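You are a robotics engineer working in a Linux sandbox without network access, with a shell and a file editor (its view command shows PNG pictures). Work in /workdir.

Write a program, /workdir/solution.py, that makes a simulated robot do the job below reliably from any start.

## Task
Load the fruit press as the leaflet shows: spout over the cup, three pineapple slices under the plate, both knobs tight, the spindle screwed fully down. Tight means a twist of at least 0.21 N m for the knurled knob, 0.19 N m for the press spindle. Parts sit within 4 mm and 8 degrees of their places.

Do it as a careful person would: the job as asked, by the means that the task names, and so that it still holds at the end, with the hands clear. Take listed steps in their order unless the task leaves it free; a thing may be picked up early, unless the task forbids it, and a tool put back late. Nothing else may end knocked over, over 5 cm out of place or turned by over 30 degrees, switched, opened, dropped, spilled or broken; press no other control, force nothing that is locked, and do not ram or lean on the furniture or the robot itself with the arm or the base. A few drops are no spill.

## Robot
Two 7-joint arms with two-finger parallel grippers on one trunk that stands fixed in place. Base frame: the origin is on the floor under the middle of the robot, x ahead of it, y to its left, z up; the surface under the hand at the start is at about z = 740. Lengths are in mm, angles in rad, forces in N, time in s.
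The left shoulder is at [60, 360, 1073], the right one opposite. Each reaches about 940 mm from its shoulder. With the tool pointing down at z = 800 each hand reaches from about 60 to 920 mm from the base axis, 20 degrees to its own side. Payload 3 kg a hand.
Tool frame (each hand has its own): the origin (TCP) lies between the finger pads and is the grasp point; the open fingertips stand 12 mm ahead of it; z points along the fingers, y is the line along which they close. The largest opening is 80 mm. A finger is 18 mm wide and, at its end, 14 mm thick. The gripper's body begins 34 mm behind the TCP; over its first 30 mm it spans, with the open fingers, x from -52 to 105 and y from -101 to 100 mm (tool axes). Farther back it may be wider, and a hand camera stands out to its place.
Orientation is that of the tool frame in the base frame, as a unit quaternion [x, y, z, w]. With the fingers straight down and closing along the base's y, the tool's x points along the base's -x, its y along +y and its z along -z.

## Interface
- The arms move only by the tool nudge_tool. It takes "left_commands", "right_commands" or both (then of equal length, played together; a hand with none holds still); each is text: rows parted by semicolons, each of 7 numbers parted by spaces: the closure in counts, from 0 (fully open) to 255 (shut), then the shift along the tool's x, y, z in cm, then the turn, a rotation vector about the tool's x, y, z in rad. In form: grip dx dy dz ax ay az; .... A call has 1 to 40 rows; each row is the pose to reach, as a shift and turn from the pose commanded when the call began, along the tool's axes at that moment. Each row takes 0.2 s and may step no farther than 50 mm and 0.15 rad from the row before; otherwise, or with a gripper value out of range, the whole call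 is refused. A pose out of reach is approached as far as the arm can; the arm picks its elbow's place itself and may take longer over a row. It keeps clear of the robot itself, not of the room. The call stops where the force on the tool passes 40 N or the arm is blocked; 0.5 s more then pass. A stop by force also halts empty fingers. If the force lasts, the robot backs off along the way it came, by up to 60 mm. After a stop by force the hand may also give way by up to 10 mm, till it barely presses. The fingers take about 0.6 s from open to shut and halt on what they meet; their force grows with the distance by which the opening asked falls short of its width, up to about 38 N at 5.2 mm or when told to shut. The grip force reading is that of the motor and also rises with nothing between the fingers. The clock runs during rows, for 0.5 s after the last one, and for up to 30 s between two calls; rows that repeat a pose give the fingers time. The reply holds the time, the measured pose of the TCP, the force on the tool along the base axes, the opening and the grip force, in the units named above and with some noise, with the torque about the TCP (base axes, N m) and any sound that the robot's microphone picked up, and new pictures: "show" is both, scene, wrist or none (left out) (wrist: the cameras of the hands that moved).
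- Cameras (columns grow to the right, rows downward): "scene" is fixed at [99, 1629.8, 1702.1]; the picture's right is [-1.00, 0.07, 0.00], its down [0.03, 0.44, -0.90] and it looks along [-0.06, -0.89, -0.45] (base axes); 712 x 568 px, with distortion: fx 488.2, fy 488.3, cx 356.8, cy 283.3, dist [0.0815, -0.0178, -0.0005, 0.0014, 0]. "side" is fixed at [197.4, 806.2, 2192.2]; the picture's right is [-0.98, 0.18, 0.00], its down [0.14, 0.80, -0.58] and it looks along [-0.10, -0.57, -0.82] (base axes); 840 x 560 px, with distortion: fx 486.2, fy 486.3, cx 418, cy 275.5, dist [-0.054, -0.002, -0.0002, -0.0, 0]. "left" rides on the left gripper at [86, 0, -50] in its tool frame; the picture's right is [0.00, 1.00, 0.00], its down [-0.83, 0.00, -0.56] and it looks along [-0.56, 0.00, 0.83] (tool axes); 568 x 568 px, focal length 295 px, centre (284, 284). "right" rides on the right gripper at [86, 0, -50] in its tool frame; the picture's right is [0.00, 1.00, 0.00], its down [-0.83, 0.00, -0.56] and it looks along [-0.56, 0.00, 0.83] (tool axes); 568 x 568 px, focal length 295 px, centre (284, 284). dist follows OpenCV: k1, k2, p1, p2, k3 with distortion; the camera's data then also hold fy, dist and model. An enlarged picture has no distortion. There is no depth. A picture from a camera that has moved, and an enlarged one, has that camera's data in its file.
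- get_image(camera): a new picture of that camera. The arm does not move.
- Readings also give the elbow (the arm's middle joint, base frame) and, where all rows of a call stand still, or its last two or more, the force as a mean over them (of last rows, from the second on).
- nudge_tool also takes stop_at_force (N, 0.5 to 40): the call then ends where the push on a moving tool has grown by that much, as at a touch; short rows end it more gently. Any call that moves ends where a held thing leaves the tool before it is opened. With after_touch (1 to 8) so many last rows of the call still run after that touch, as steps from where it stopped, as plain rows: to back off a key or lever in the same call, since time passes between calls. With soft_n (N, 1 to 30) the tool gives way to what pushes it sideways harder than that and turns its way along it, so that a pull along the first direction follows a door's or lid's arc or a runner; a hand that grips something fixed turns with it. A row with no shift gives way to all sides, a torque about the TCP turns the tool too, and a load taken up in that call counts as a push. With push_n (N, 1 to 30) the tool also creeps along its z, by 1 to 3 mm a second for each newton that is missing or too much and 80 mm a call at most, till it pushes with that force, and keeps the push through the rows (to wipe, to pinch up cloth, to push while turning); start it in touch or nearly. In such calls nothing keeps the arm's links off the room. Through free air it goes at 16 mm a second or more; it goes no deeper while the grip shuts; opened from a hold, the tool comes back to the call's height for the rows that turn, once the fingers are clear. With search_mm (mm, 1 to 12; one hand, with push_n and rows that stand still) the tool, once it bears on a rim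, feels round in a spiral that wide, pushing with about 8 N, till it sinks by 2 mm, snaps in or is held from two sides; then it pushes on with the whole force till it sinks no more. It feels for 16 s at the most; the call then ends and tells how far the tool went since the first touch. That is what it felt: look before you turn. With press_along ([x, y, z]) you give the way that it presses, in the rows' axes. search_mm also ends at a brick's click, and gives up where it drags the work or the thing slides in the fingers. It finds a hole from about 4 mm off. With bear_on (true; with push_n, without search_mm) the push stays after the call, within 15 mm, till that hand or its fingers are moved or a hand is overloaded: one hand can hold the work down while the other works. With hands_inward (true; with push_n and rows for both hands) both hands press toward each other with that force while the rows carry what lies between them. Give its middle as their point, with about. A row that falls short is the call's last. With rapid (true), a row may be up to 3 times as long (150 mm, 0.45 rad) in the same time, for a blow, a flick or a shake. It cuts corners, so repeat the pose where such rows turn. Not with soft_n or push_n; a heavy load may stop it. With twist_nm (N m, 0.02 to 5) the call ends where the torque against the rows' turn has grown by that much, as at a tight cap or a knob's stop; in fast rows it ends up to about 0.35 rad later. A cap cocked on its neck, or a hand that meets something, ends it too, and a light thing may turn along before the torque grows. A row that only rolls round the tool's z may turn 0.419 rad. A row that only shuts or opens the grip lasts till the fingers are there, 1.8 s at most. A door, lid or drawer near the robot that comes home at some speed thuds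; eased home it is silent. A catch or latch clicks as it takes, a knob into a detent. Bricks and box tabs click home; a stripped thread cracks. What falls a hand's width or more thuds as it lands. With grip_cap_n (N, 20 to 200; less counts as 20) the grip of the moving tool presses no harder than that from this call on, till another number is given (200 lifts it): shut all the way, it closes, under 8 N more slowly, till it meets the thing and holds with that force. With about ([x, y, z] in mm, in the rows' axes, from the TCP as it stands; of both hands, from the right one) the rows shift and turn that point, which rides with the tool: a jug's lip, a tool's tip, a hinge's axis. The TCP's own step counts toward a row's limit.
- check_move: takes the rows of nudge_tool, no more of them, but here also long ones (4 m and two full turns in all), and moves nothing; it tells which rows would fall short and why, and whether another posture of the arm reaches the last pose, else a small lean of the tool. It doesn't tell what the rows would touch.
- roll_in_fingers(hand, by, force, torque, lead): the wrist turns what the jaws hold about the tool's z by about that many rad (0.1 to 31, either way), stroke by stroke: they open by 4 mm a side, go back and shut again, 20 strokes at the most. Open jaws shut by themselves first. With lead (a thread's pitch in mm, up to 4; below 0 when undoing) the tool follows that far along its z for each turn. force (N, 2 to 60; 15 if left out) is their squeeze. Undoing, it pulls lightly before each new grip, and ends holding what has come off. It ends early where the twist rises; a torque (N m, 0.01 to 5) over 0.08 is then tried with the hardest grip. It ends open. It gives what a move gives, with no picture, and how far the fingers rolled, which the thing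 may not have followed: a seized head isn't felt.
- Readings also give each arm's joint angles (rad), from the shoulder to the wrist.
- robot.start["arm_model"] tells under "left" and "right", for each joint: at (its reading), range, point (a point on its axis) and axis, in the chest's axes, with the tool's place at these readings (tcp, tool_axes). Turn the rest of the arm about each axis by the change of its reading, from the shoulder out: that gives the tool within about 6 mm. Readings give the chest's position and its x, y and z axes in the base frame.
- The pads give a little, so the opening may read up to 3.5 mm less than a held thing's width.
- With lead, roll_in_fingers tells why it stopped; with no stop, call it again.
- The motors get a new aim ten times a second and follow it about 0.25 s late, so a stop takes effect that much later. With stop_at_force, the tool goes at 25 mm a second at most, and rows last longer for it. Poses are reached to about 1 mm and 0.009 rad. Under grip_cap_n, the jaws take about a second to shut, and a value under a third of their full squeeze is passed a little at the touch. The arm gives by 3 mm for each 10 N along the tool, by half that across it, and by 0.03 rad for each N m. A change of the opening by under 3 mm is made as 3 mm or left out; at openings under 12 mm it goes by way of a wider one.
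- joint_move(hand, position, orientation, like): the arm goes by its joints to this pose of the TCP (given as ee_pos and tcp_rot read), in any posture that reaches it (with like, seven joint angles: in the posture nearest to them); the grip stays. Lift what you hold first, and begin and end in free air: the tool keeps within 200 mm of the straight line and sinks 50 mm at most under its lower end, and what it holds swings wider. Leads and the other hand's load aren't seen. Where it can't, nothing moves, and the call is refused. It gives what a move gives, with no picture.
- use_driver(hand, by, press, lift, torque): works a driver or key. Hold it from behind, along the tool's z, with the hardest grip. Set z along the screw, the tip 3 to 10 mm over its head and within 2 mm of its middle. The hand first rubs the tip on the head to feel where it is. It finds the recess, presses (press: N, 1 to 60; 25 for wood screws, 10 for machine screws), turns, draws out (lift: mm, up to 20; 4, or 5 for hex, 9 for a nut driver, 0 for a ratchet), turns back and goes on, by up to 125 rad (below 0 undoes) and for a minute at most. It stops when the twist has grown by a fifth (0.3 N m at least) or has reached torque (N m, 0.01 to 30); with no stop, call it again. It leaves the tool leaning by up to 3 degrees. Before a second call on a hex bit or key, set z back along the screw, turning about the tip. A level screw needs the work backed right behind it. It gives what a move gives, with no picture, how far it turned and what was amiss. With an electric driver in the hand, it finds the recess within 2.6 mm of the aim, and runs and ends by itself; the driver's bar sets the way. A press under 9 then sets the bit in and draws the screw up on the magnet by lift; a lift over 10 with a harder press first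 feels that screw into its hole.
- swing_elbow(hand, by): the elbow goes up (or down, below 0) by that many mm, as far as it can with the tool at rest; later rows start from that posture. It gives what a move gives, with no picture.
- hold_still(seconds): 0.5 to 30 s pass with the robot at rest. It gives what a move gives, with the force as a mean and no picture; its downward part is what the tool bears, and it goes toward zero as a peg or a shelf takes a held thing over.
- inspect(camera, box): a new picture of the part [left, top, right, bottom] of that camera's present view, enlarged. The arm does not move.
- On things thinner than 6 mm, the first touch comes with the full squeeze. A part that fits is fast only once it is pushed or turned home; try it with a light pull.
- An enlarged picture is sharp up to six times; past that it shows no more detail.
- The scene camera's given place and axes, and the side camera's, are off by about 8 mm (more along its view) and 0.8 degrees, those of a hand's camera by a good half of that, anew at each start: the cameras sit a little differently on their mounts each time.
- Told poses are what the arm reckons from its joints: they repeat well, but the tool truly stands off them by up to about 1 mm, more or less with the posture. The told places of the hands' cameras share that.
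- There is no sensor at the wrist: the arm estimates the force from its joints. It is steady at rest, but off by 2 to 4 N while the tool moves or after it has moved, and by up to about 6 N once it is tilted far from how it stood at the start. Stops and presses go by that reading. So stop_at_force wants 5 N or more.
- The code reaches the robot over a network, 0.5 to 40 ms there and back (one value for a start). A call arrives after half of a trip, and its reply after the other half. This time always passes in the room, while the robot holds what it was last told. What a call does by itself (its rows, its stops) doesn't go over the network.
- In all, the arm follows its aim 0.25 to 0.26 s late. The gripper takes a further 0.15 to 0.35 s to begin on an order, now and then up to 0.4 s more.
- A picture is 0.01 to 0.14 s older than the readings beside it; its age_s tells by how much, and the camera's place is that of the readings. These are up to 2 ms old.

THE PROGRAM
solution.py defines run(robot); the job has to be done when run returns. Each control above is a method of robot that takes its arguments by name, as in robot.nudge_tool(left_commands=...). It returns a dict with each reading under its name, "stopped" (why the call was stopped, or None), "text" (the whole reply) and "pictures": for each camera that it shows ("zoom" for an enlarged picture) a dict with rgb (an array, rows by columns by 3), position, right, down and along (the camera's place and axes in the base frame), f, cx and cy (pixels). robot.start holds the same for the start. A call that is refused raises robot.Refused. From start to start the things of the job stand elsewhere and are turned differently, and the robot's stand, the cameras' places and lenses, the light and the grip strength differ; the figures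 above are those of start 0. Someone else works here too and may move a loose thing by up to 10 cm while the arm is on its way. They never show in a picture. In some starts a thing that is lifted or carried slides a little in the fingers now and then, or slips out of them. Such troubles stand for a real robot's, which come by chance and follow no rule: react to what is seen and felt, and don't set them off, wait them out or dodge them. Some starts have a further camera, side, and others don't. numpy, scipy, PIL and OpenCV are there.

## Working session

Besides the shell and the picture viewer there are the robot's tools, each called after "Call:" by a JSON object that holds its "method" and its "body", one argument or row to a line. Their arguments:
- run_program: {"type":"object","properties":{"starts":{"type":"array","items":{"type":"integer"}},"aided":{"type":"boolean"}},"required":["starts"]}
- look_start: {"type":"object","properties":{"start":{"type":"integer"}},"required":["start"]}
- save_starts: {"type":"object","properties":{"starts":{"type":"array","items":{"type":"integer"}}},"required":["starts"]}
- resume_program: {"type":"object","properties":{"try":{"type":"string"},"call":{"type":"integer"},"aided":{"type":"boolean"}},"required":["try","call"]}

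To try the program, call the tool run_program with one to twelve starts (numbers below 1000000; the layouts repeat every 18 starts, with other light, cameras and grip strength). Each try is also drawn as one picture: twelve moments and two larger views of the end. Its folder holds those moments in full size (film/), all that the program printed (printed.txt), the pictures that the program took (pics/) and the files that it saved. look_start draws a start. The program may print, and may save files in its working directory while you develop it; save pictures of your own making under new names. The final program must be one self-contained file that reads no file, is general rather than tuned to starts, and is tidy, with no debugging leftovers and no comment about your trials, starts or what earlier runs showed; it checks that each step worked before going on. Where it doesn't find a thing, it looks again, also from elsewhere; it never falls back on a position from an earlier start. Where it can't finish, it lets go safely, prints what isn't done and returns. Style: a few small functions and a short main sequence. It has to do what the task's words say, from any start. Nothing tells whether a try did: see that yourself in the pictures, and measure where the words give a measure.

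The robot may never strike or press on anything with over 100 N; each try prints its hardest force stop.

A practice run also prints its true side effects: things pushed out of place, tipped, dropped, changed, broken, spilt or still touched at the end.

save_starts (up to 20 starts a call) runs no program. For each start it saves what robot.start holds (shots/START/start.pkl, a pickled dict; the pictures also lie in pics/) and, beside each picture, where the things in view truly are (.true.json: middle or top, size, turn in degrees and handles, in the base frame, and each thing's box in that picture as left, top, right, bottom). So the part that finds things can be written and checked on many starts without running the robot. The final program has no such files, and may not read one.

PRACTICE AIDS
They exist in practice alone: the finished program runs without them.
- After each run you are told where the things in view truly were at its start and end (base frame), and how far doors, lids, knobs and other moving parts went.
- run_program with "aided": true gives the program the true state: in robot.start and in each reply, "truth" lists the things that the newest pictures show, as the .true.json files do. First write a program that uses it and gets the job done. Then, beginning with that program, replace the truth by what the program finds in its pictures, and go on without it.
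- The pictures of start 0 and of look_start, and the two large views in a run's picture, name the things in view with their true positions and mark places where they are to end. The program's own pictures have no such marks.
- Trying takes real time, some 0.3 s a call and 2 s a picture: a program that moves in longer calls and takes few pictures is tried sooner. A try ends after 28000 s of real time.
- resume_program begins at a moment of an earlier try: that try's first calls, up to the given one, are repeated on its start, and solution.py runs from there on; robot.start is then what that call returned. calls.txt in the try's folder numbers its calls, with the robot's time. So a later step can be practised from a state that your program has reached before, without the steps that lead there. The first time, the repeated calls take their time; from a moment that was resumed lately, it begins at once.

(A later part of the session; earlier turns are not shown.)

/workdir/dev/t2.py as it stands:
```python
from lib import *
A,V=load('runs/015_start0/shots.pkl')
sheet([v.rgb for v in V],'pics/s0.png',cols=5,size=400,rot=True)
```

```bash
cd /workdir; ls; ls dev; cat dev/lg.sh dev/rb.py dev/rv.py dev/mv.py dev/ed.py; cat /tmp/t2.py
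```

```text
build.sh
dev
pics
runs
shots
solution.py
src
start0
summ.py
X0.pkl
base.py
calib0.py
calib1.py
d3.py
ed.py
lg.sh
lib.py
m1.py
m2.py
m3.py
m4.py
meas.py
mv.py
p1.py
p2.py
pics
q1.py
rb.py
runs
rv.py
sheet.py
shots
sol_017.py
sol_020.py
survey1.py
t1.py
t10.py
t11.py
t12.py
t13.py
t14.py
t15.py
t2.py
t3.py
t4.py
t5.py
t6.py
t7.py
t8.py
t9.py
tune.py
#!/bin/sh
# lg.sh run from to
awk -v a=${2:-0} -v b=${3:-99999} '$1>=a && $1<=b' /workdir/runs/$1/log.txt | sed 's/np.float64//g; s/  */ /g; s/\[ /[/g; s/ \]/]/g; s/stopped in row [0-9]* ([a-z]* hand)://; s/; the commanded pose now lies on the row.s line, as far along as the tool got//; s/the force on the tool changed by as much as was asked/FORCE/' | cut -c1-${W:-170}
from rv import *
class R:
    class Refused(Exception): pass
    def __init__(s,st): s.start=pickle.load(open(f'/workdir/shots/{st%18}/start.pkl','rb'))
def rebuild(run,n):
    V=rviews(run); st=int(run.split('start')[1]); b=Bench(R(st)); p=f'/workdir/runs/{run}/cal.pkl'
    if not os.path.exists(p):
        S=[px(v) for v in V if not v.d['things']]; A={s:fake(s) for s in('left','right')}
        for v in S: v.arm=A[v.d['side']]
        pts=calibrate(S); pickle.dump((pts,bare_spots(S,np.array([560,-50,740.]))),open(p,'wb'))
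    pts,b.spots=pickle.load(open(p,'rb')); v=[v for v in V if v.n<=n][-1]
    b.things=leaflet(pts,740)+v.things; b.table=v.d['table']; b.reaches=lambda *a:True
    return b,V
def why(b,arm,T,width):
    out=[]
    for kind,pose,margin in [(hand(round(width)),T,b.room/5),(BODY,T,b.room/2),(WRIST,shift(arm.wrist(T)),b.room)]:
        own=carry(pose,kind.points); best=(b.table+margin-own[:,2].min(),'table')
        for t in b.things:
            g=min(t.entry(own+1000*Z,-Z,margin).min(),Thing(kind,pose).entry(carry(t.pose,t.kind.points)-1000*Z,Z,margin).min())
            best=max(best,(1000-g,t.kind.name))
        if best[0]>0: out.append('%s/%s %.1f'%(kind.name[:4],best[1][:6],best[0]))
    return out
from lib import *
def rviews(run):
    out=[]; f=open(f'/workdir/runs/{run}/views.pkl','rb')
    while True:
        try: d=pickle.load(f)
        except EOFError: break
        v=View.__new__(View); v.arm=fake(d['side']); v.arm.mount=d['mount']; v.f,v.centre,v.told,v.tool,v.width,v.cache=d['f'],d['centre'],d['told'],d['pose'],d['width'],{}
        v.n=d['n']; v.d=d; v.path=f"/workdir/runs/{run}/pics/{d['n']:03d}_{d['side']}.png"
        v.things=[Thing(KINDS[n],p) for n,p in d['things'] if n in KINDS]
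        v.load=None
        if d['load'] is not None: n,p=d['things'][d['load']]; v.load=[t for t in v.things if t.pose is p][0]
        out.append(v)
    ps=sorted((p for p in glob.glob(f'/workdir/runs/{run}/pics/*.png') if '/000_' not in p),key=lambda p:int(os.path.basename(p).split('_')[0]))
    for v,p in zip(out,ps): v.path=p; assert v.d['side'] in p
    return out
def px(v):
    v.rgb=cv2.imread(v.path)[...,::-1].copy(); return v
def grid_im(ims,cols,path='/workdir/pics/o.png'):
    while len(ims)%cols: ims.append(ims[0]*0)
    cv2.imwrite(path,np.vstack([np.hstack(ims[i:i+cols]) for i in range(0,len(ims),cols)])[...,::-1])
if __name__=='__main__':
    V={v.n:v for v in rviews(sys.argv[1])}; ims=[]
    for n in sys.argv[2:]:
        v=px(V[max(k for k in V if k<=int(n))]); im=overlay(v,v.things,dot=8); cv2.putText(im,str(v.n),(5,20),0,.7,(255,255,0),2); ims.append(im)
    grid_im(ims,min(len(ims),3))
"""mv.py RUN: when things truly moved"""
from rv import *
last={}
for v in rviews(sys.argv[1]):
    for t in v.d['truth']:
        k=t['name']; c=np.array(t['centre'],float); L=last.setdefault(k,[])
        if len(sys.argv)>2 and not any(a in k for a in sys.argv[2:]): continue
        if not any(norm(c-p)<1.8 for p in L): print(v.n,k,c,t['yaw'],t['tilt']); L.append(c)
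def sub(path, a, b, n=1):
    path='/workdir/src/'+path
    s=open(path).read(); assert s.count(a)==n,(path,a,s.count(a)); open(path,'w').write(s.replace(a,b))
def between(path, a, z, b):
    path='/workdir/src/'+path
    s=open(path).read(); assert s.count(a)==1,(path,a,s.count(a)); i=s.index(a); j=s.index(z,i) if z else len(s); open(path,'w').write(s[:i]+b+s[j:])
import sys; sys.path.insert(0,'/workdir/dev')
from rb import *
for run in sorted(glob.glob('/workdir/runs/0[12][790]_start*')):
  run=os.path.basename(run)
  if run[:3] not in('017','019','020'): continue
  ns=[int(l.split()[0]) for l in open(f'/workdir/runs/{run}/log.txt') if 'track spindle' in l]
  if not ns: continue
  V=rviews(run); W=[px(v) for v in V if v.n<=ns[0]][-2:]; th=W[-1].things; t,=[x for x in th if x.kind is SPINDLE]; oth=[x for x in th if x is not t]; DEV['truth']=W[-1].d['truth']
  out=[]
  for rest in (65,27.5),(72,27.5),(79.5,27):
    f=search(SPINDLE,W,oth,t.key*[1,1,0]+W[-1].d['table']*Z,20,[rest])
    out.append(said(f[0])[8:].replace('err','') if f else '-')
  print(run[1:3],run[9:],' | '.join(' '.join(o.split()[:1]+o.split(']',1)[1].split()) if o!='-' else o for o in out),flush=True)
```

```bash
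cd /workdir && ls runs | tail -30; W=200 dev/lg.sh 020_start16 0 200 | head -70; cd dev; OMP_NUM_THREADS=1 python3 mv.py 020_start16 sleeve
```

```text
015_start3
015_start4
015_start6
015_start7
015_start8
015_start9
016_start0
016_start1
016_start4
017_start0
017_start1
017_start14
017_start4
017_start7
019_start10
019_start11
019_start15
019_start17
019_start2
019_start3
019_start5
019_start6
020_start12
020_start13
020_start16
020_start24
020_start28
020_start29
020_start8
020_start9
 46 61 stock frame 0.59 [753. -55.3 798.8] t0.0 [err [0.3 -0.6 2.1] t0]
 46 61 stock tray 0.84 [708.2 214.8 746.8] t0.1 [err [-1.8 -0.2 2.8] t0]
 46 61 stock board 0.61 [638.7 -303.9 752.8] t0.1 [err [-1.2 0.9 2.7] t0]
 46 61 stock crossbar 0.84 [699.8 -341.4 773.7] t0.0 [err [-0.1 -0.4 -0.4] t0]
 46 61 stock slice 0.90 [548.5 382.1 756.2] t0.0 [err [0.5 0.1 -0.] t0]
 46 61 stock slice 0.89 [637.9 128.9 760.4] t0.0 [err [-0.1 -0.1 0.2] t0]
 46 61 stock slice 0.88 [464.8 228.5 756.4] t0.0 [err [-0.2 0.5 0.2] t0]
 46 61 stock pan 0.75 [761.6 156.8 755.6] t0.0 [err [-0.5 -0.2 0.6] t0]
 46 61 stock sleeve 0.85 [744.9 277.6 779.1] t0.0 [err [-0.1 -0.4 0.1] t0]
 46 61 stock cup 0.70 [764.7 379.9 762.] t0.0 [err [-1.3 -1.1 2.1] t0]
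 46 61 stock spindle 0.60 [749.5 -357.5 777.6] t70.6 [err [-1.5 0.8 -0.7] t72]
 46 61 stock knob 0.83 [786.4 -243.9 763.3] t0.0 [err [-0.6 -0.9 0.8] t0]
 46 61 stock knob 0.81 [565.5 -423. 751.8] t0.0 [err [-0.5 -0. -0.7] t0]
 46 61 stock plate 0.74 [690.6 -443.9 750.1] t12.0 [err [-0.3 -0.4 -0.1] t12]
 52 97 track frame 0.70 [752.7 -55.2 796.4] t0.0 [err [-0. -0.8 -0.4] t0] moved [-0.3 0.1 -2.5] scores [0.7]
 52 97 INSTALL cup
 59 108 track cup 0.84 [765.6 381.5 759.8] t0.3 [err [-0.4 0.5 -0.] t0] moved [0.9 1.5 0.3] scores [0.84]
 59 108 seat cup [-436.8 84.2 -12.6] 0.0
 61 108 plan left cost 1.4 room 8 w 51 pick [765.6 381.5 778. -6.9 -7.2 0. -43.6] put [660.8 -50.8 790.6 -5.4 -8.4 0. -32.7] 8
 65 113 sight cup 0.82 [765.8 381.4 759.5] t0.0 [err [-0.2 0.4 -0.4] t0] moved [0.2 -0.1 -0.3]
 69 120 grip 50.4
 75 127 hold same 0.74 best 0.74 moved [-0.3 0. 0.2 0.1 -0.2 -0.] bias [-2. 0.9 -0.8] w 50.4 cup 0.84 [642.8 -76.1 853.2] t0.2 [err [-0.2 -0.1 -0.7] t0]
 75 127 track frame 0.57 [753.1 -54.3 795.5] t0.3 [err [0.3 -0. -1.4] t0] moved [0.4 0.9 -0.9] scores [0.57]
 78 136 put short 0.3 off [-0.4 -0.7]
 87 151 track frame 0.67 [752.5 -55.5 796.] t0.2 [err [-0.3 -1. -0.8] t0] moved [-0.6 -1.2 0.5] scores [0.67]
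 87 151 track cup 0.99 [661. -51.9 771.8] t0.0 [err [-0. -0.9 -0.1] t0] moved [0.2 -1. 0.2] scores [0.89, 0.99]
 87 151 seat cup [0.8 0.3 0.] 0.0
 87 151 INSTALL pan
 95 164 track pan 0.76 [762. 157.7 755.1] t0.3 [err [0.9 0.7 -0.] t0] moved [0.4 0.9 2.] scores [0.76]
 95 164 seat pan [-213.4 -0.9 -52.] 2.8
 96 168 unwind left [0.712, -0.941, -0.812, 2.595, -0.644, 1.356, 0.312]
 97 170 unwound [-0.145, -0.632, -0.103, 2.642, -0.068, 1.127, -0.201]
 99 170 plan left cost 3.8 room 5 w 21 pick [698. 157.7 759.7 0. -20. 0. 0.1] put [688.6 -52.4 812.8 -1. -20. 0. -2.8] 3
 103 176 sight pan 0.70 [761.5 157.9 754.8] t0.0 [err [0.4 0.9 -0.2] t0] moved [-0.5 0.2 -0.2]
 106 181 stop left  FORCE [697.7 157.5 785.9] of [697.5 157.9 759.7] w 31.0
 107 182 stop left  FORCE [698. 157.8 785.5] of [697.5 157.9 759.7] w 31.0
 107 182 RETRY pan something is in the way
 116 194 track pan 0.77 [762.3 157.1 754.1] t0.7 [err [0.2 -0. -0.9] t0] moved [0.8 -0.8 -0.7] scores [0.77]
 116 194 seat pan [-212.8 -0.5 -52.9] 3.1
 118 194 plan left cost 3.8 room 5 w 21 pick [698.3 156.7 759.7 0.1 -20. 0. 0.3] put [688.6 -52.4 812.8 -1. -20. 0. -2.8] 3
 122 201 sight pan 0.71 [761.8 157.4 754.6] t0.0 [err [-0.2 0.4 -0.4] t0] moved [-0.5 0.4 0.5]
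 125 207 stop left  FORCE [698.5 157.7 786.] of [697.8 157.4 759.7] w 31.0
 126 208 stop left  FORCE [698.1 158. 785.2] of [697.8 157.4 759.7] w 31.0
 126 208 RETRY pan something is in the way
 135 218 track pan 0.77 [762.2 157.5 754.9] t0.2 [err [0.1 0.4 -0.1] t0] moved [0.3 0. 0.3] scores [0.77]
 135 218 seat pan [-213.1 -0.6 -52.1] 3.0
 137 218 plan left cost 3.8 room 5 w 21 pick [698.2 157.2 759.7 0.1 -20. 0. 0.2] put [688.6 -52.4 812.8 -1. -20. 0. -2.8] 3
 141 222 sight pan 0.70 [762. 157.7 754.7] t0.0 [err [-0.1 0.7 -0.3] t0] moved [-0.2 0.2 -0.2]
 144 227 stop left  FORCE [698.9 157.4 786.4] of [698. 157.7 759.7] w 31.0
 145 228 stop left  FORCE [698.1 157.3 785.5] of [698. 157.7 759.7] w 31.0
 145 228 RETRY pan something is in the way
 154 239 track pan 0.78 [762. 157.5 754.7] t0.3 [err [-0. 0.4 -0.4] t0] moved [0.1 -0.2 -0.] scores [0.78]
 154 239 seat pan [-213.2 -0.8 -52.3] 2.9
 156 239 plan left cost 3.8 room 5 w 21 pick [698. 157.3 759.7 0. -20. 0. 0.1] put [688.6 -52.4 812.8 -1. -20. 0. -2.8] 3
 160 243 sight pan 0.71 [762. 157.6 754.7] t0.0 [err [-0. 0.6 -0.3] t0] moved [-0. 0.1 -0.]
 163 248 stop left  the force on the tool passed its limit at 40 N (the readings are from after the stop); the commanded pose is now the measured one [698.7 158.1 785.9] of [698. 157.6 759.7] w 31.4
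 164 249 stop left  FORCE [698.4 158.3 784.9] of [698. 157.6 759.7] w 31.4
 164 249 RETRY pan something is in the way
 173 260 track pan 0.77 [762.4 157.6 754.8] t0.2 [err [0.3 0.5 -0.2] t0] moved [0.3 0. 0.1] scores [0.77]
 173 260 seat pan [-213.3 -0.4 -52.3] 2.9
 175 260 plan left cost 3.8 room 5 w 21 pick [698.4 157.5 759.7 0. -20. 0. 0.1] put [688.6 -52.4 812.8 -1. -20. 0. -2.8] 3
 179 263 sight pan 0.70 [762. 157.9 754.7] t0.0 [err [-0.1 0.8 -0.3] t0] moved [-0.4 0.3 -0.1]
 182 268 stop left  the force on the tool passed its limit at 40 N (the readings are from after the stop); the commanded pose is now the measured one [697.9 157.2 785.9] of [698. 157.8 759.7] w 31.0
 183 269 stop left  FORCE [698.2 157.7 785.5] of [698. 157.8 759.7] w 31.0
 183 269 RETRY pan something is in the way
 192 280 track pan 0.77 [762.3 157.4 754.7] t0.3 [err [0.2 0.4 -0.3] t0] moved [0.3 -0.4 0.] scores [0.77]
 192 280 seat pan [-213.1 -0.5 -52.3] 2.9
 194 280 plan left cost 3.8 room 5 w 21 pick [698.3 157.2 759.7 0.1 -20. 0. 0.2] put [688.6 -52.4 812.8 -1. -20. 0. -2.8] 3
 198 283 sight pan 0.71 [762.1 157.9 754.7] t0.0 [err [0.1 0.9 -0.3] t0] moved [-0.2 0.5 0.]
5 perforated sleeve [745. 278. 779.] 14.0 0
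63 perforated sleeve [694. 263. 779.] 16.0 0
189 perforated sleeve [696. 263. 779.] 16.0 0
```

```bash
cd /workdir && for r in runs/0{17,19,20}_start*; do echo "== $r $(grep -c RETRY $r/log.txt) $(tail -1 $r/log.txt)"; grep -h "RETRY\|FAILED" $r/log.txt | cut -c1-110 | head -5; done; OMP_NUM_THREADS=1 python3 /tmp/t2.py
```

```text
== runs/017_start0 1  624 1398 END
 527  933 RETRY knob something is in the way
== runs/017_start1 0  575 1268 END
== runs/017_start14 1 1298 1367 END
1051  572 RETRY knob it is not where it was
== runs/017_start4 1  597 1319 END
 136  203 RETRY sleeve it is not where it was
== runs/017_start7 0  602 1354 END
== runs/019_start10 0  479 1027 END
 478 1010 FAILED there is no way to take the spindle
== runs/019_start11 1  648 1478 END
 310  457 RETRY slice the fingers missed it
== runs/019_start15 0  526 1228 END
== runs/019_start17 1  566 1288 END
 154  230 RETRY sleeve it is not where it was
== runs/019_start2 0  568 1328 END
== runs/019_start3 0  524 1305 END
== runs/019_start5 0  559 1312 END
== runs/019_start6 0  395  599 END
 391  590 FAILED no hand reaches down on the knob
== runs/020_start12 0  579 1336 END
== runs/020_start13 2  626 1398 END
 299  433 RETRY plate stopped in row 4 (right hand): the held thing left the tool; the commanded pose is now t
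 562 1136 RETRY spindle it doesn't go in
== runs/020_start16 10  282  382 END
 107  182 RETRY pan something is in the way
 126  208 RETRY pan something is in the way
 145  228 RETRY pan something is in the way
 164  249 RETRY pan something is in the way
 183  269 RETRY pan something is in the way
== runs/020_start24 0  536 1268 END
== runs/020_start28 0  568 1329 END
== runs/020_start29 2  645 1452 END
 429  624 RETRY knob stopped in row 4 (right hand): the held thing left the tool; the commanded pose is now th
 571 1162 RETRY spindle the press is not where it was
== runs/020_start8 1  529 1272 END
 356  532 RETRY knob something is in the way
== runs/020_start9 1  590 1403 END
 513 1104 RETRY spindle the press is not where it was
17 0 0.38 t67.4 [ [ 0.5 -1.9 -0.8] t69] | 0.44 t69.3 [ [ 0.6 -1.5 0.3] t69] | 0.34 t77.0 [ [-1.1 1.1 4.3] t69]
17 1 0.47 t64.4 [ [-0.5 -0.2 -2.5] t67] | 0.46 t69.5 [ [0.4 0.1 0.2] t67] | 0.34 t78.5 [ [ 4.5 -2.9 6. ] t67]
17 14 0.35 t65.1 [ [ 3.6 -2.6 -3. ] t70] | 0.46 t70.3 [ [ 0.7 -0.8 0.1] t70] | 0.39 t77.2 [ [-0.9 1.7 4.4] t70]
17 4 0.35 t67.1 [ [ 0.3 3.7 -2.8] t72] | 0.47 t72.1 [ [ 0.1 1.8 -0.8] t72] | 0.40 t77.7 [ [-0.4 0.2 1.3] t72]
17 7 0.57 t63.6 [ [-0.4 -1. -0.3] t65] | 0.44 t69.9 [ [-1.2 4.1 3.4] t65] | 0.39 t76.5 [ [2.4 1. 6.9] t65]
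19 10 0.40 t66.6 [ [-1. 4.5 -4.3] t72] | 0.42 t71.4 [ [-1.1 2.8 -2. ] t72] | 0.27 t79.0 [ [ 3.4 -0.6 3. ] t72]
19 11 0.29 t67.4 [ [ 2.9 -6.8 -6.4] t80] | 0.39 t71.5 [ [ 2.6 -5. -4. ] t80] | 0.54 t79.3 [ [ 1. -1.5 -0.1] t80]
19 15 0.41 t65.0 [ [-0.7 -3.6 -3.5] t72] | 0.48 t71.0 [ [-0.6 -0.5 0.3] t72] | 0.42 t77.4 [ [ 1.7 -0.6 3.3] t72]
19 17 0.53 t63.7 [ [0.4 1.8 0.2] t65] | 0.30 t73.0 [ [ 3.4 -2.2 2.5] t65] | 0.28 t77.7 [ [-5.4 -3.8 5.9] t65]
19 2 0.34 t65.5 [ [ 9.2 3.2 -8.2] t80] | 0.48 t72.6 [ [ 4.7 2.4 -5.3] t80] | 0.47 t79.0 [ [ 2.4 -0.6 -1.3] t80]
19 3 0.46 t64.8 [ [-4.7 -1.8 -3.9] t72] | 0.40 t72.2 [ [-2.3 0.9 -0.3] t72] | 0.43 t78.6 [ [-0.1 -0.3 3.9] t72]
19 5 0.39 t65.7 [ [-2.6 -2.9 -3.4] t72] | 0.46 t72.0 [ [-0.3 -1.2 1.3] t72] | 0.40 t78.9 [ [ 0.6 -0.3 5.5] t72]
20 12 0.36 t66.2 [ [ 3.9 -0.2 -3.7] t72] | 0.46 t72.0 [ [ 1.3 0.1 -0.5] t72] | 0.32 t78.9 [ [-2.1 -0.4 2.5] t72]
20 13 0.39 t67.6 [ [ 7.2 -1.1 -6.4] t80] | 0.45 t72.8 [ [ 4.4 1.3 -4.3] t80] | 0.50 t79.7 [ [1.8 0.3 0.2] t80]
20 24 0.34 t64.6 [ [1.5 2.5 3.1] t65] | 0.35 t71.1 [ [ 0.2 -1.4 5.6] t65] | 0.32 t79.1 [ [ 3.5 -5.2 10.1] t65]
20 28 0.42 t65.6 [ [-0.2 4.7 -3.8] t72] | 0.45 t71.9 [ [ 0.7 2.1 -0.6] t72] | 0.32 t79.0 [ [ 5. -0. 3.] t72]
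20 29 0.37 t67.8 [ [ 6.7 -5.3 -8.3] t80] | 0.41 t72.4 [ [ 3.6 -3.7 -4.9] t80] | 0.45 t78.3 [ [ 0.4 -2.5 -2. ] t80]
20 8 0.43 t66.4 [ [ 1.4 -1.5 -1.5] t68] | 0.43 t70.0 [ [-0.4 -1.1 1. ] t68] | 0.26 t78.4 [ [-4.7 3.2 5.1] t68]
20 9 0.34 t64.4 [ [ 4.6 2.3 -3.1] t72] | 0.43 t70.6 [ [ 3. 0.2 -0.4] t72] | 0.34 t76.9 [ [ 0.8 -2.4 3.2] t72]
```

```bash
cd /workdir && awk '$1>=346 && $1<=372' runs/020_start8/trace.txt | sed 's/  */ /g' | cut -c1-190; W=200 dev/lg.sh 020_start8 340 380; echo; cat runs/0{19,20}_start*/trace.txt 2>/dev/null | awk '$(NF-1)=="miss" && $NF>2.4' | wc -l
```

```text
346 right [ 729.8 -203.5 856.2 8.7 4.8 0. 120.2] [-0.038, 0.733, 0.283, 1.587, -0.03, 0.899, -1.899] 80.2 [-2.1, 0.5, -0.8] miss 0.7
350 right [ 734.2 -219.7 893.8 2.7 -0.6 0. 22.4] [0.265, 0.618, -0.079, 1.655, 0.117, 0.855, -0.265] 80.2 [-1.1, 1.0, -0.1] miss 0.2
352 right [ 710. -160.2 893.9 2.7 -0.6 0. 22.4] [0.344, 0.59, -0.061, 1.702, 0.101, 0.831, -0.166] 80.2 [-0.2, 0.0, -0.9] miss 0.3
354 right [ 710.1 -160.5 893.9 2.7 -0.6 0. 22.4] [0.344, 0.59, -0.061, 1.702, 0.101, 0.831, -0.166] 44.8 [-0.3, -0.1, -1.0] miss 0.3
355 right [ 722.3 -190.6 893.5 2.7 -0.6 0. 22.4] [0.3, 0.602, -0.066, 1.682, 0.106, 0.841, -0.216] 44.8 [-1.9, -0.4, -2.4] miss 0.5
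356 right [ 722.8 -190. 758.4 2.9 -0.8 0. 22.4] [0.298, 0.859, -0.058, 1.628, 0.147, 0.635, -0.248] 44.8 [-0.8, 1.0, 0.1] miss 3.8
357 right [ 723.3 -189.4 758. 2.8 -0.6 0. 22.4] [0.297, 0.862, -0.058, 1.623, 0.148, 0.641, -0.248] 52.1 [-0.8, -0.2, -0.2] miss 0.9
358 right [ 722.1 -190.3 800. 2.7 -0.3 0. 22.4] [0.3, 0.771, -0.063, 1.66, 0.138, 0.7, -0.239] 52.1 [-1.2, -1.0, -2.2] miss 3.4
360 right [ 722.2 -190.5 799.1 2.7 -0.3 0. 22.4] [0.3, 0.773, -0.063, 1.66, 0.138, 0.698, -0.239] 80.2 [-1.1, -0.8, -1.7] miss 0.9
361 right [ 721.7 -206.8 847.7 10. -0.3 0. 89.8] [0.037, 0.67, 0.183, 1.721, 0.087, 0.724, -1.454] 80.2 [-1.6, -0.7, -1.0] miss 0.6
364 right [ 714.5 -175.4 847.9 -8.9 -5.1 0. 120. ] [0.243, 0.667, 0.068, 1.709, -0.318, 0.752, -1.567] 80.2 [-1.6, -0.2, -0.8] miss 0.8
368 right [ 708.9 -160.1 887.4 2.1 2.2 0. 22.4] [0.375, 0.621, -0.099, 1.655, 0.134, 0.897, -0.183] 80.2 [-2.3, -0.6, -1.0] miss 1.1
370 right [ 733.8 -220.2 888. 2.1 2.2 0. 22.3] [0.288, 0.649, -0.112, 1.606, 0.141, 0.923, -0.278] 80.2 [-2.3, -0.5, -0.6] miss 0.4
372 right [ 733.7 -220.1 888. 2.2 2.1 0. 22.4] [0.29, 0.649, -0.112, 1.606, 0.14, 0.923, -0.278] 44.8 [-2.2, -0.8, -0.8] miss 0.2
 341 508 track frame 0.66 [630.5 -49.4 796.1] t0.2 [err [0.6 0.7 -0.7] t0] moved [0.3 0. 1.2] scores [0.66]
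 341 508 track crossbar 0.88 [631. -85. 906.1] t0.0 [err [0.1 -0. -0.] t0] moved [0.5 0.3 -0.] scores [0.78, 0.88]
 341 508 seat crossbar [-0.5 0.8 -0.] 0.0
 341 508 INSTALL knob
 347 517 track knob 0.70 [721.9 -190. 752.7] t8.8 [err [1.3 0.9 -1.7] t13] moved [0.2 -0.5 2.5] scores [0.7, 0.7]
 347 517 seat knob [208.1 92.1 -173.] 8.8
 349 517 plan right cost 0.7 room 8 w 29 pick [721.9 -190. 754.6 2.7 -0.5 0. 22.3] put [630.4 18.2 927.6 9.7 -2.6 0. 74.8] 3
 353 523 sight knob 0.75 [722.2 -190.4 752.4] t8.8 [err [1.7 0.6 -2.] t13] moved [0.4 -0.4 -0.3]
 356 532 RETRY knob something is in the way
 365 543 track knob 0.74 [721.5 -190.2 752.6] t11.6 [err [0.8 0.7 -1.8] t13] moved [-0.7 0.1 0.2] scores [0.74, 0.74]
 365 543 seat knob [208.3 91.8 -173.1] 11.6
 367 543 plan right cost 0.9 room 8 w 29 pick [721.6 -190.2 755. 2.3 2.3 0. 22.3] put [630.3 18.1 928.1 9.7 -2.6 0. 74.8] 2
 371 550 sight knob 0.74 [721.5 -190.6 753.4] t11.6 [err [0.8 0.3 -1.] t13] moved [-0. -0.3 0.8]
 375 560 grip 29.3

89
```

```bash
cd /workdir && W=210 dev/lg.sh 020_start9 480 560; echo; W=210 dev/lg.sh 020_start13 520 600
```

```text
 480 950 roll 0.27 None 18.326 7 [633.8 -218.5 928.7] 43.8
 481 1016 roll 0.27 None 15.708 6 [633.8 -218.2 925.3] 42.6
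 482 1054 roll 0.27 the twist at the wrist rose to the torque asked for 3.892 4 [634. -218.4 924.8] 42.9
 483 1068 roll 0.36 the twist at the wrist rose to the torque asked for 0.017 2 [633.9 -218.4 924.8] 42.9
 491 1075 track frame 0.67 [634.4 -150.8 795.9] t0.1 [err [0.7 -0.6 -0.8] t0] moved [0.1 -0.4 -0.] scores [0.67]
 491 1075 track knob 0.78 [633.5 -218.7 918.5] t0.0 [err [-0.5 -0.7 -0.] t0] moved [-0.5 -0.3 0.1] scores [0.68, 0.78]
 491 1075 seat knob [0. -0.5 -0.] 0.0
 491 1075 INSTALL spindle
 497 1081 track spindle 0.44 [698.7 -331.1 778.3] t70.3 [err [1.9 1. -0.2] t72] moved [-0.2 0.1 0.8] scores [0.44, 0.43]
 497 1081 seat spindle [180. 65.4 -192.2] 70.3
 499 1081 plan right cost 8.7 room 8 w 53 pick [698.7 -331.1 782.1 -12. 16.4 0. 36.2] put [632.6 -153.8 971.7 43.1 -25.3 0. 59.6] 4
 503 1086 sight spindle 0.49 [698.8 -331.3 778.1] t70.3 [err [2. 0.8 -0.4] t72] moved [0.1 -0.2 -0.2]
 507 1096 grip 53.4
 513 1104 hold same 0.36 best 0.39 moved [-0.5 0.1 0.8 0.2 -0.4 -0.] bias [-1.8 2. 1.6] w 53.1 spindle 0.44 [606.6 -134.5 1006.2] t0.2 [err [-0.5 -0.6 1.2] t2]
 513 1104 track frame 0.29 [634.6 -143.5 796.3] t4.0 [err [2.2 9.9 0.6] t0] moved [0.2 7.3 0.4] scores [0.29, 0.06]
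 513 1104 RETRY spindle the press is not where it was
 518 1114 plan right cost 2.0 room 8 w 53 pick [604.7 -138.1 1007.3 43. -25.1 0. 59.6] put [386.1 -72.1 774. -19.1 11. 0. 60.] 1
 520 1118 hold same 0.41 best 0.48 moved [-0.6 0.1 1. 0.2 -0.8 -0.] bias [-1.7 2. 1.6] w 53.1 spindle 0.44 [386.6 -71.7 798.9] t71.8 [err [0.4 1.4 0.3] t74]
 530 1132 track frame 0.68 [634.3 -150.4 795.7] t0.0 [err [0.6 -0.3 -1.] t0] moved [-0.1 0.4 -0.2] scores [0.68]
 537 1146 track spindle 0.52 [388.5 -75.6 767.7] t72.1 [err [1.2 1.1 0.3] t72] moved [2.1 -3.9 -1.8] scores [0.44, 0.52]
 537 1146 seat spindle [-74.2 -246. -202.5] 72.1
 539 1146 plan right cost 7.1 room 8 w 53 pick [388.5 -75.6 767.7 -35.6 22.5 0. 57.7] put [634.3 -150.4 970.2 25.9 -15.1 0. 59.9] 2
 543 1153 sight spindle 0.47 [388.4 -75.6 766.8] t72.1 [err [1.3 1. -0.7] t72] moved [-0.1 0. -1.]
 547 1160 grip 53.6
 553 1168 hold same 0.43 best 0.42 moved [-0.2 0.1 0.3 0.1 0.3 -0.] bias [1.3 -1.3 -1.9] w 53.6 spindle 0.52 [662. -166.1 1006.] t0.1 [err [0. 0.9 1.] t0]
 553 1168 track frame 0.54 [633.5 -150.8 795.9] t0.5 [err [-0.4 -0.5 -1.1] t0] moved [-0.8 -0.3 0.2] scores [0.54]
 556 1174 stop right  FORCE [634.8 -151.2 971.4] of [632.8 -151.2 970.1] w 53.4
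 556 1174 put short 0.3 off [2. 0.]

 520 1048 track spindle 0.45 [751.6 -208.1 767.8] t72.8 [err [4.4 1.3 -4.3] t80] moved [0.4 -0.2 -0.] scores [0.42, 0.45]
 520 1048 seat spindle [184.7 134.7 -203.4] 72.8
 522 1048 plan right cost 15.2 room 8 w 53 pick [751.6 -208.1 767.8 3.1 22.6 0. -7.7] put [638.5 -9.4 971.2 49.7 -5.6 0. 83.5] 3
 526 1056 sight spindle 0.46 [751.1 -207.9 769.1] t72.8 [err [3.9 1.4 -2.9] t80] moved [-0.5 0.1 1.4]
 530 1062 grip 53.4
 536 1072 hold same 0.23 best 0.27 moved [-0.8 -0.2 0.8 0.7 1.9 -0.2] bias [-1.5 2.4 4.] w 53.4 spindle 0.45 [606.1 -5.5 1007.1] t0.2 [err [-1. 3.4 3.1] t8]
 539 1076 stop right  FORCE [638.9 -8.6 993.1] of [638.6 -9.1 969.9] w 53.4
 540 1078 stop right  FORCE [638.8 -8.6 993.1] of [638.6 -9.1 969.9] w 53.4
 541 1095 search time: 1095.0
 541 1095 put short 21.9 off [-0.1 -1.9]
 546 1100 hold same 0.29 best 0.33 moved [-1.5 -0. 1.5 0.4 4.2 -0.2] bias [-1.6 2.3 4.] w 53.4 spindle 0.45 [607. -5.9 1007.4] t0.2 [err [-0.1 4.1 2.4] t8]
 549 1104 stop right  FORCE [638.8 -9. 992.5] of [638.6 -9.1 969.9] w 53.4
 550 1105 stop right  FORCE [638.8 -9. 992.5] of [638.6 -9.1 969.9] w 53.4
 551 1117 search time: 1117.1
 551 1117 put short 14.9 off [0.3 -2.9]
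 556 1122 hold same 0.13 best 0.33 moved [-1.4 0.1 1.2 0.2 7.2 -0.1] bias [-1.5 2.4 4.] w 53.4 spindle 0.45 [607.4 -6.3 1007.3] t0.0 [err [0.4 7.7 1.3] t13]
 559 1126 stop right  FORCE [638.6 -10.8 992.4] of [638.5 -10.8 969.1] w 53.4
 560 1127 stop right  FORCE [638.7 -10.7 992.4] of [638.5 -10.8 969.1] w 53.4
 561 1135 search time: 1134.6
 561 1135 put short 16.2 off [-0.2 -3.8]
 562 1136 RETRY spindle it doesn't go in
 564 1138 plan right cost 1.5 room 8 w 53 pick [637.7 -14.9 1031.1 56. -5.6 0. 83.5] put [405.6 -83.3 771.2 -12.7 7.6 0. 59.9] 1
 566 1143 hold same 0.31 best 0.40 moved [0.2 0.2 0.1 -0.1 3.7 0.1] bias [-1.1 2.6 4.] w 53.1 spindle 0.45 [406.6 -81.7 799.4] t71.8 [err [2.4 4.3 -5.2] t81]
 576 1155 track spindle 0.52 [403.5 -86.3 767.6] t72.5 [err [0.2 1.6 0.4] t72] moved [-3. -4.7 -1.9] scores [0.52]
 576 1155 seat spindle [102.8 -224.9 -203.5] 72.5
 578 1155 plan right cost 7.1 room 8 w 53 pick [403.5 -86.3 767.6 -36.8 21.4 0. 59.8] put [638.5 -9.4 971.2 29.8 -3.4 0. 83.5] 2
 582 1161 sight spindle 0.51 [403.6 -86.4 766.] t72.5 [err [0.3 1.5 -1.2] t72] moved [0.1 -0.1 -1.7]
 586 1168 grip 53.4
 592 1176 hold same 0.43 best 0.55 moved [-1.2 -0.2 1.1 -0.2 0.8 0.] bias [-0.7 1.2 -0.1] w 53.4 spindle 0.52 [669.7 -13.6 1007.3] t0.3 [err [-0.2 1.6 1.3] t1]
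 592 1176 track frame 0.55 [637.5 -11. 796.3] t1.0 [err [-1.1 -2.4 -0.4] t0] moved [-0.6 -1.2 -0.4] scores [0.55]
 595 1183 stop right  FORCE [637.9 -13.9 971.9] of [637.1 -14.5 970.1] w 53.4
 595 1183 put short 0.8 off [0.8 0.6]
```

```bash
cd /workdir && grep -n -A14 "^35[4-8] " runs/020_start8/texts.txt | cut -c1-250 | head -30; grep -E "^35[5-8]\b" runs/020_start8/calls.txt | cut -c1-200; for r in runs/0{19,20}_start*; do [ -f $r/trace.txt ] || continue; awk -v r=$r 'NR==FNR{if($3=="stop")s[$1]=1;next} $(NF-1)=="miss" && $NF>2.4 && !($1 in s){print r,$0}' $r/log.txt $r/trace.txt; done | sed 's/  */ /g; s/runs.//' | cut -c1-190
```

```text
355 526.0 s nudge_tool
356 532.3 s nudge_tool
357 533.4 s nudge_tool
358 535.2 s nudge_tool
019_start10 250 right [ 699.6 -110.2 848.6 -0.1 0.1 0. 60.1] [0.433, 0.695, -0.068, 1.644, 0.059, 0.805, -0.71] 0.0 [0.5, 1.1, 5.4] miss 2.8
019_start10 252 right [ 696. -106.6 915.6 -0.1 0.1 0. 60.1] [0.436, 0.581, -0.066, 1.648, 0.045, 0.915, -0.696] 0.0 [-0.2, 0.4, -0.2] miss 3.1
019_start11 166 left [ 753.5 -106. 867.9 -19.3 -5.8 0. -73.7] [0.426, 1.101, 0.236, 0.965, 0.047, 0.829, -0.808] 69.9 [0.8, -0.8, 6.9] miss 5.0
019_start11 282 right [ 755.9 -108.9 850. 0. -0.3 0. 60. ] [0.361, 0.857, -0.021, 1.349, 0.019, 0.934, -0.71] 0.0 [-0.5, 1.6, 4.4] miss 3.3
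019_start11 284 right [ 753.5 -106.7 916.4 0.1 -0.1 0. 60. ] [0.361, 0.757, -0.016, 1.342, 0.012, 1.04, -0.702] 0.0 [-1.8, 2.1, -1.0] miss 3.7
019_start11 502 right [ 398.6 -449.1 1078. 0.2 -0.3 0. 0. ] [-0.241, -0.634, -0.016, 2.653, -0.005, 1.119, -0.251] 79.8 [0.5, -1.9, 0.2] miss 2.6
019_start11 520 right [ 742.2 -37.3 1012.7 4.7 -8.2 0. 30. ] [0.218, 0.634, 0.298, 1.375, -0.195, 0.995, 0.017] 79.8 [0.4, 0.3, -0.8] miss 2.6
019_start11 607 right [ 758.7 -101.1 1039.7 44.8 -26.3 0. 59.2] [-0.349, 0.548, 0.777, 1.798, 0.773, 0.353, -1.473] 53.2 [-0.5, 0.7, -5.5] miss 3.7
019_start17 120 right [ 665.2 -136.5 813.2 -0.5 -10.8 0. -3.9] [0.044, 0.648, 0.305, 1.939, -0.571, 0.459, 0.841] 20.8 [2.8, 1.0, 2.0] miss 2.9
019_start17 122 right [ 663.8 -136.6 855.8 -0.5 -10.7 0. -3.9] [0.009, 0.557, 0.353, 1.967, -0.511, 0.522, 0.794] 27.7 [-0.2, -0.4, -1.1] miss 2.8
019_start2 271 left [ 403.3 451.9 1080.6 0.1 -0.1 0. -0.3] [0.056, -0.642, -0.288, 2.628, -0.188, 1.14, -0.103] 60.4 [0.3, 0.1, -0.9] miss 3.9
019_start3 109 left [644.5 188.3 812.9 -0.1 -9.5 0. -0.2] [0.243, 0.543, 0.037, 2.098, -0.183, 0.346, 0.436] 79.9 [0.6, -0.9, -1.5] miss 3.3
019_start3 222 right [415.8 230.8 817.5 10. 0.4 0. 92. ] [0.623, 0.773, 0.424, 1.745, -0.342, 0.557, -0.408] 79.9 [-0.6, 0.8, 0.3] miss 2.5
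019_start3 277 left [ 397.8 449. 1079.4 -0.2 -0. 0. 0.2] [-0.019, -0.648, -0.218, 2.646, -0.141, 1.138, -0.129] 60.8 [3.5, -0.5, -0.3] miss 2.5
019_start5 181 left [ 527.9 -52.4 868.6 8.6 -5.1 0. -120. ] [0.433, 0.543, 0.347, 1.883, -0.476, 0.838, -1.019] 79.9 [1.8, -0.4, -1.7] miss 2.7
020_start13 542 right [ 639.4 -12.7 1033.6 49.6 -6.1 0. 82.9] [0.126, 0.302, 0.332, 1.943, 1.084, 0.716, -1.815] 53.4 [1.2, -1.0, -2.5] miss 4.6
020_start16 282 left [ 399.2 451.3 1078. -0.1 -0.3 0. -0.2] [-0.11, -0.635, -0.141, 2.649, -0.091, 1.121, -0.188] 37.8 [0.2, -1.3, 0.9] miss 2.5
020_start24 138 left [754.6 404.9 857.2 -4.4 -8.8 0. -25.8] [-0.042, 0.653, -0.037, 1.74, 0.188, 0.611, -0.665] 79.9 [0.3, -0.2, 1.1] miss 2.7
020_start24 157 left [ 401.1 448.7 1082.8 0.1 0. 0. -0. ] [0.086, -0.658, -0.305, 2.63, -0.204, 1.154, -0.075] 76.9 [1.2, 0.1, 0.6] miss 3.3
020_start24 229 left [ 398. 449.6 1078.3 0.1 -0.3 0. 0.1] [-0.058, -0.648, -0.183, 2.653, -0.122, 1.124, -0.152] 60.8 [-1.1, 3.7, 0.1] miss 2.7
020_start28 106 left [651.9 138.4 896.4 0.1 -9.8 0. -0.2] [0.314, 0.417, 0.051, 2.026, -0.157, 0.545, 0.483] 79.9 [-1.2, -1.3, 0.8] miss 3.0
020_start29 117 left [ 688.1 -106.8 813.8 0.3 -10.1 0. 1. ] [1.056, 1.122, -0.613, 1.189, 0.562, 0.859, 0.452] 20.8 [1.9, -0.9, 3.7] miss 3.2
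020_start29 119 left [ 687.6 -107.6 856.5 0.2 -10.1 0. 1. ] [1.07, 1.051, -0.63, 1.211, 0.532, 0.909, 0.457] 27.8 [-0.3, -0.3, -1.3] miss 2.5
020_start29 588 left [473.3 -50.5 896.7 -10.1 0.2 0. -90.1] [0.304, 0.344, 0.457, 2.19, -0.03, 0.525, -0.819] 79.8 [-1.3, 0.3, -0.8] miss 3.1
020_start8 356 right [ 722.8 -190. 758.4 2.9 -0.8 0. 22.4] [0.298, 0.859, -0.058, 1.628, 0.147, 0.635, -0.248] 44.8 [-0.8, 1.0, 0.1] miss 3.8
020_start8 358 right [ 722.1 -190.3 800. 2.7 -0.3 0. 22.4] [0.3, 0.771, -0.063, 1.66, 0.138, 0.7, -0.239] 52.1 [-1.2, -1.0, -2.2] miss 3.4
```

```bash
cd /workdir/dev && OMP_NUM_THREADS=1 python3 rv.py 020_start8 351 353 363
```

```text
(no output)
```

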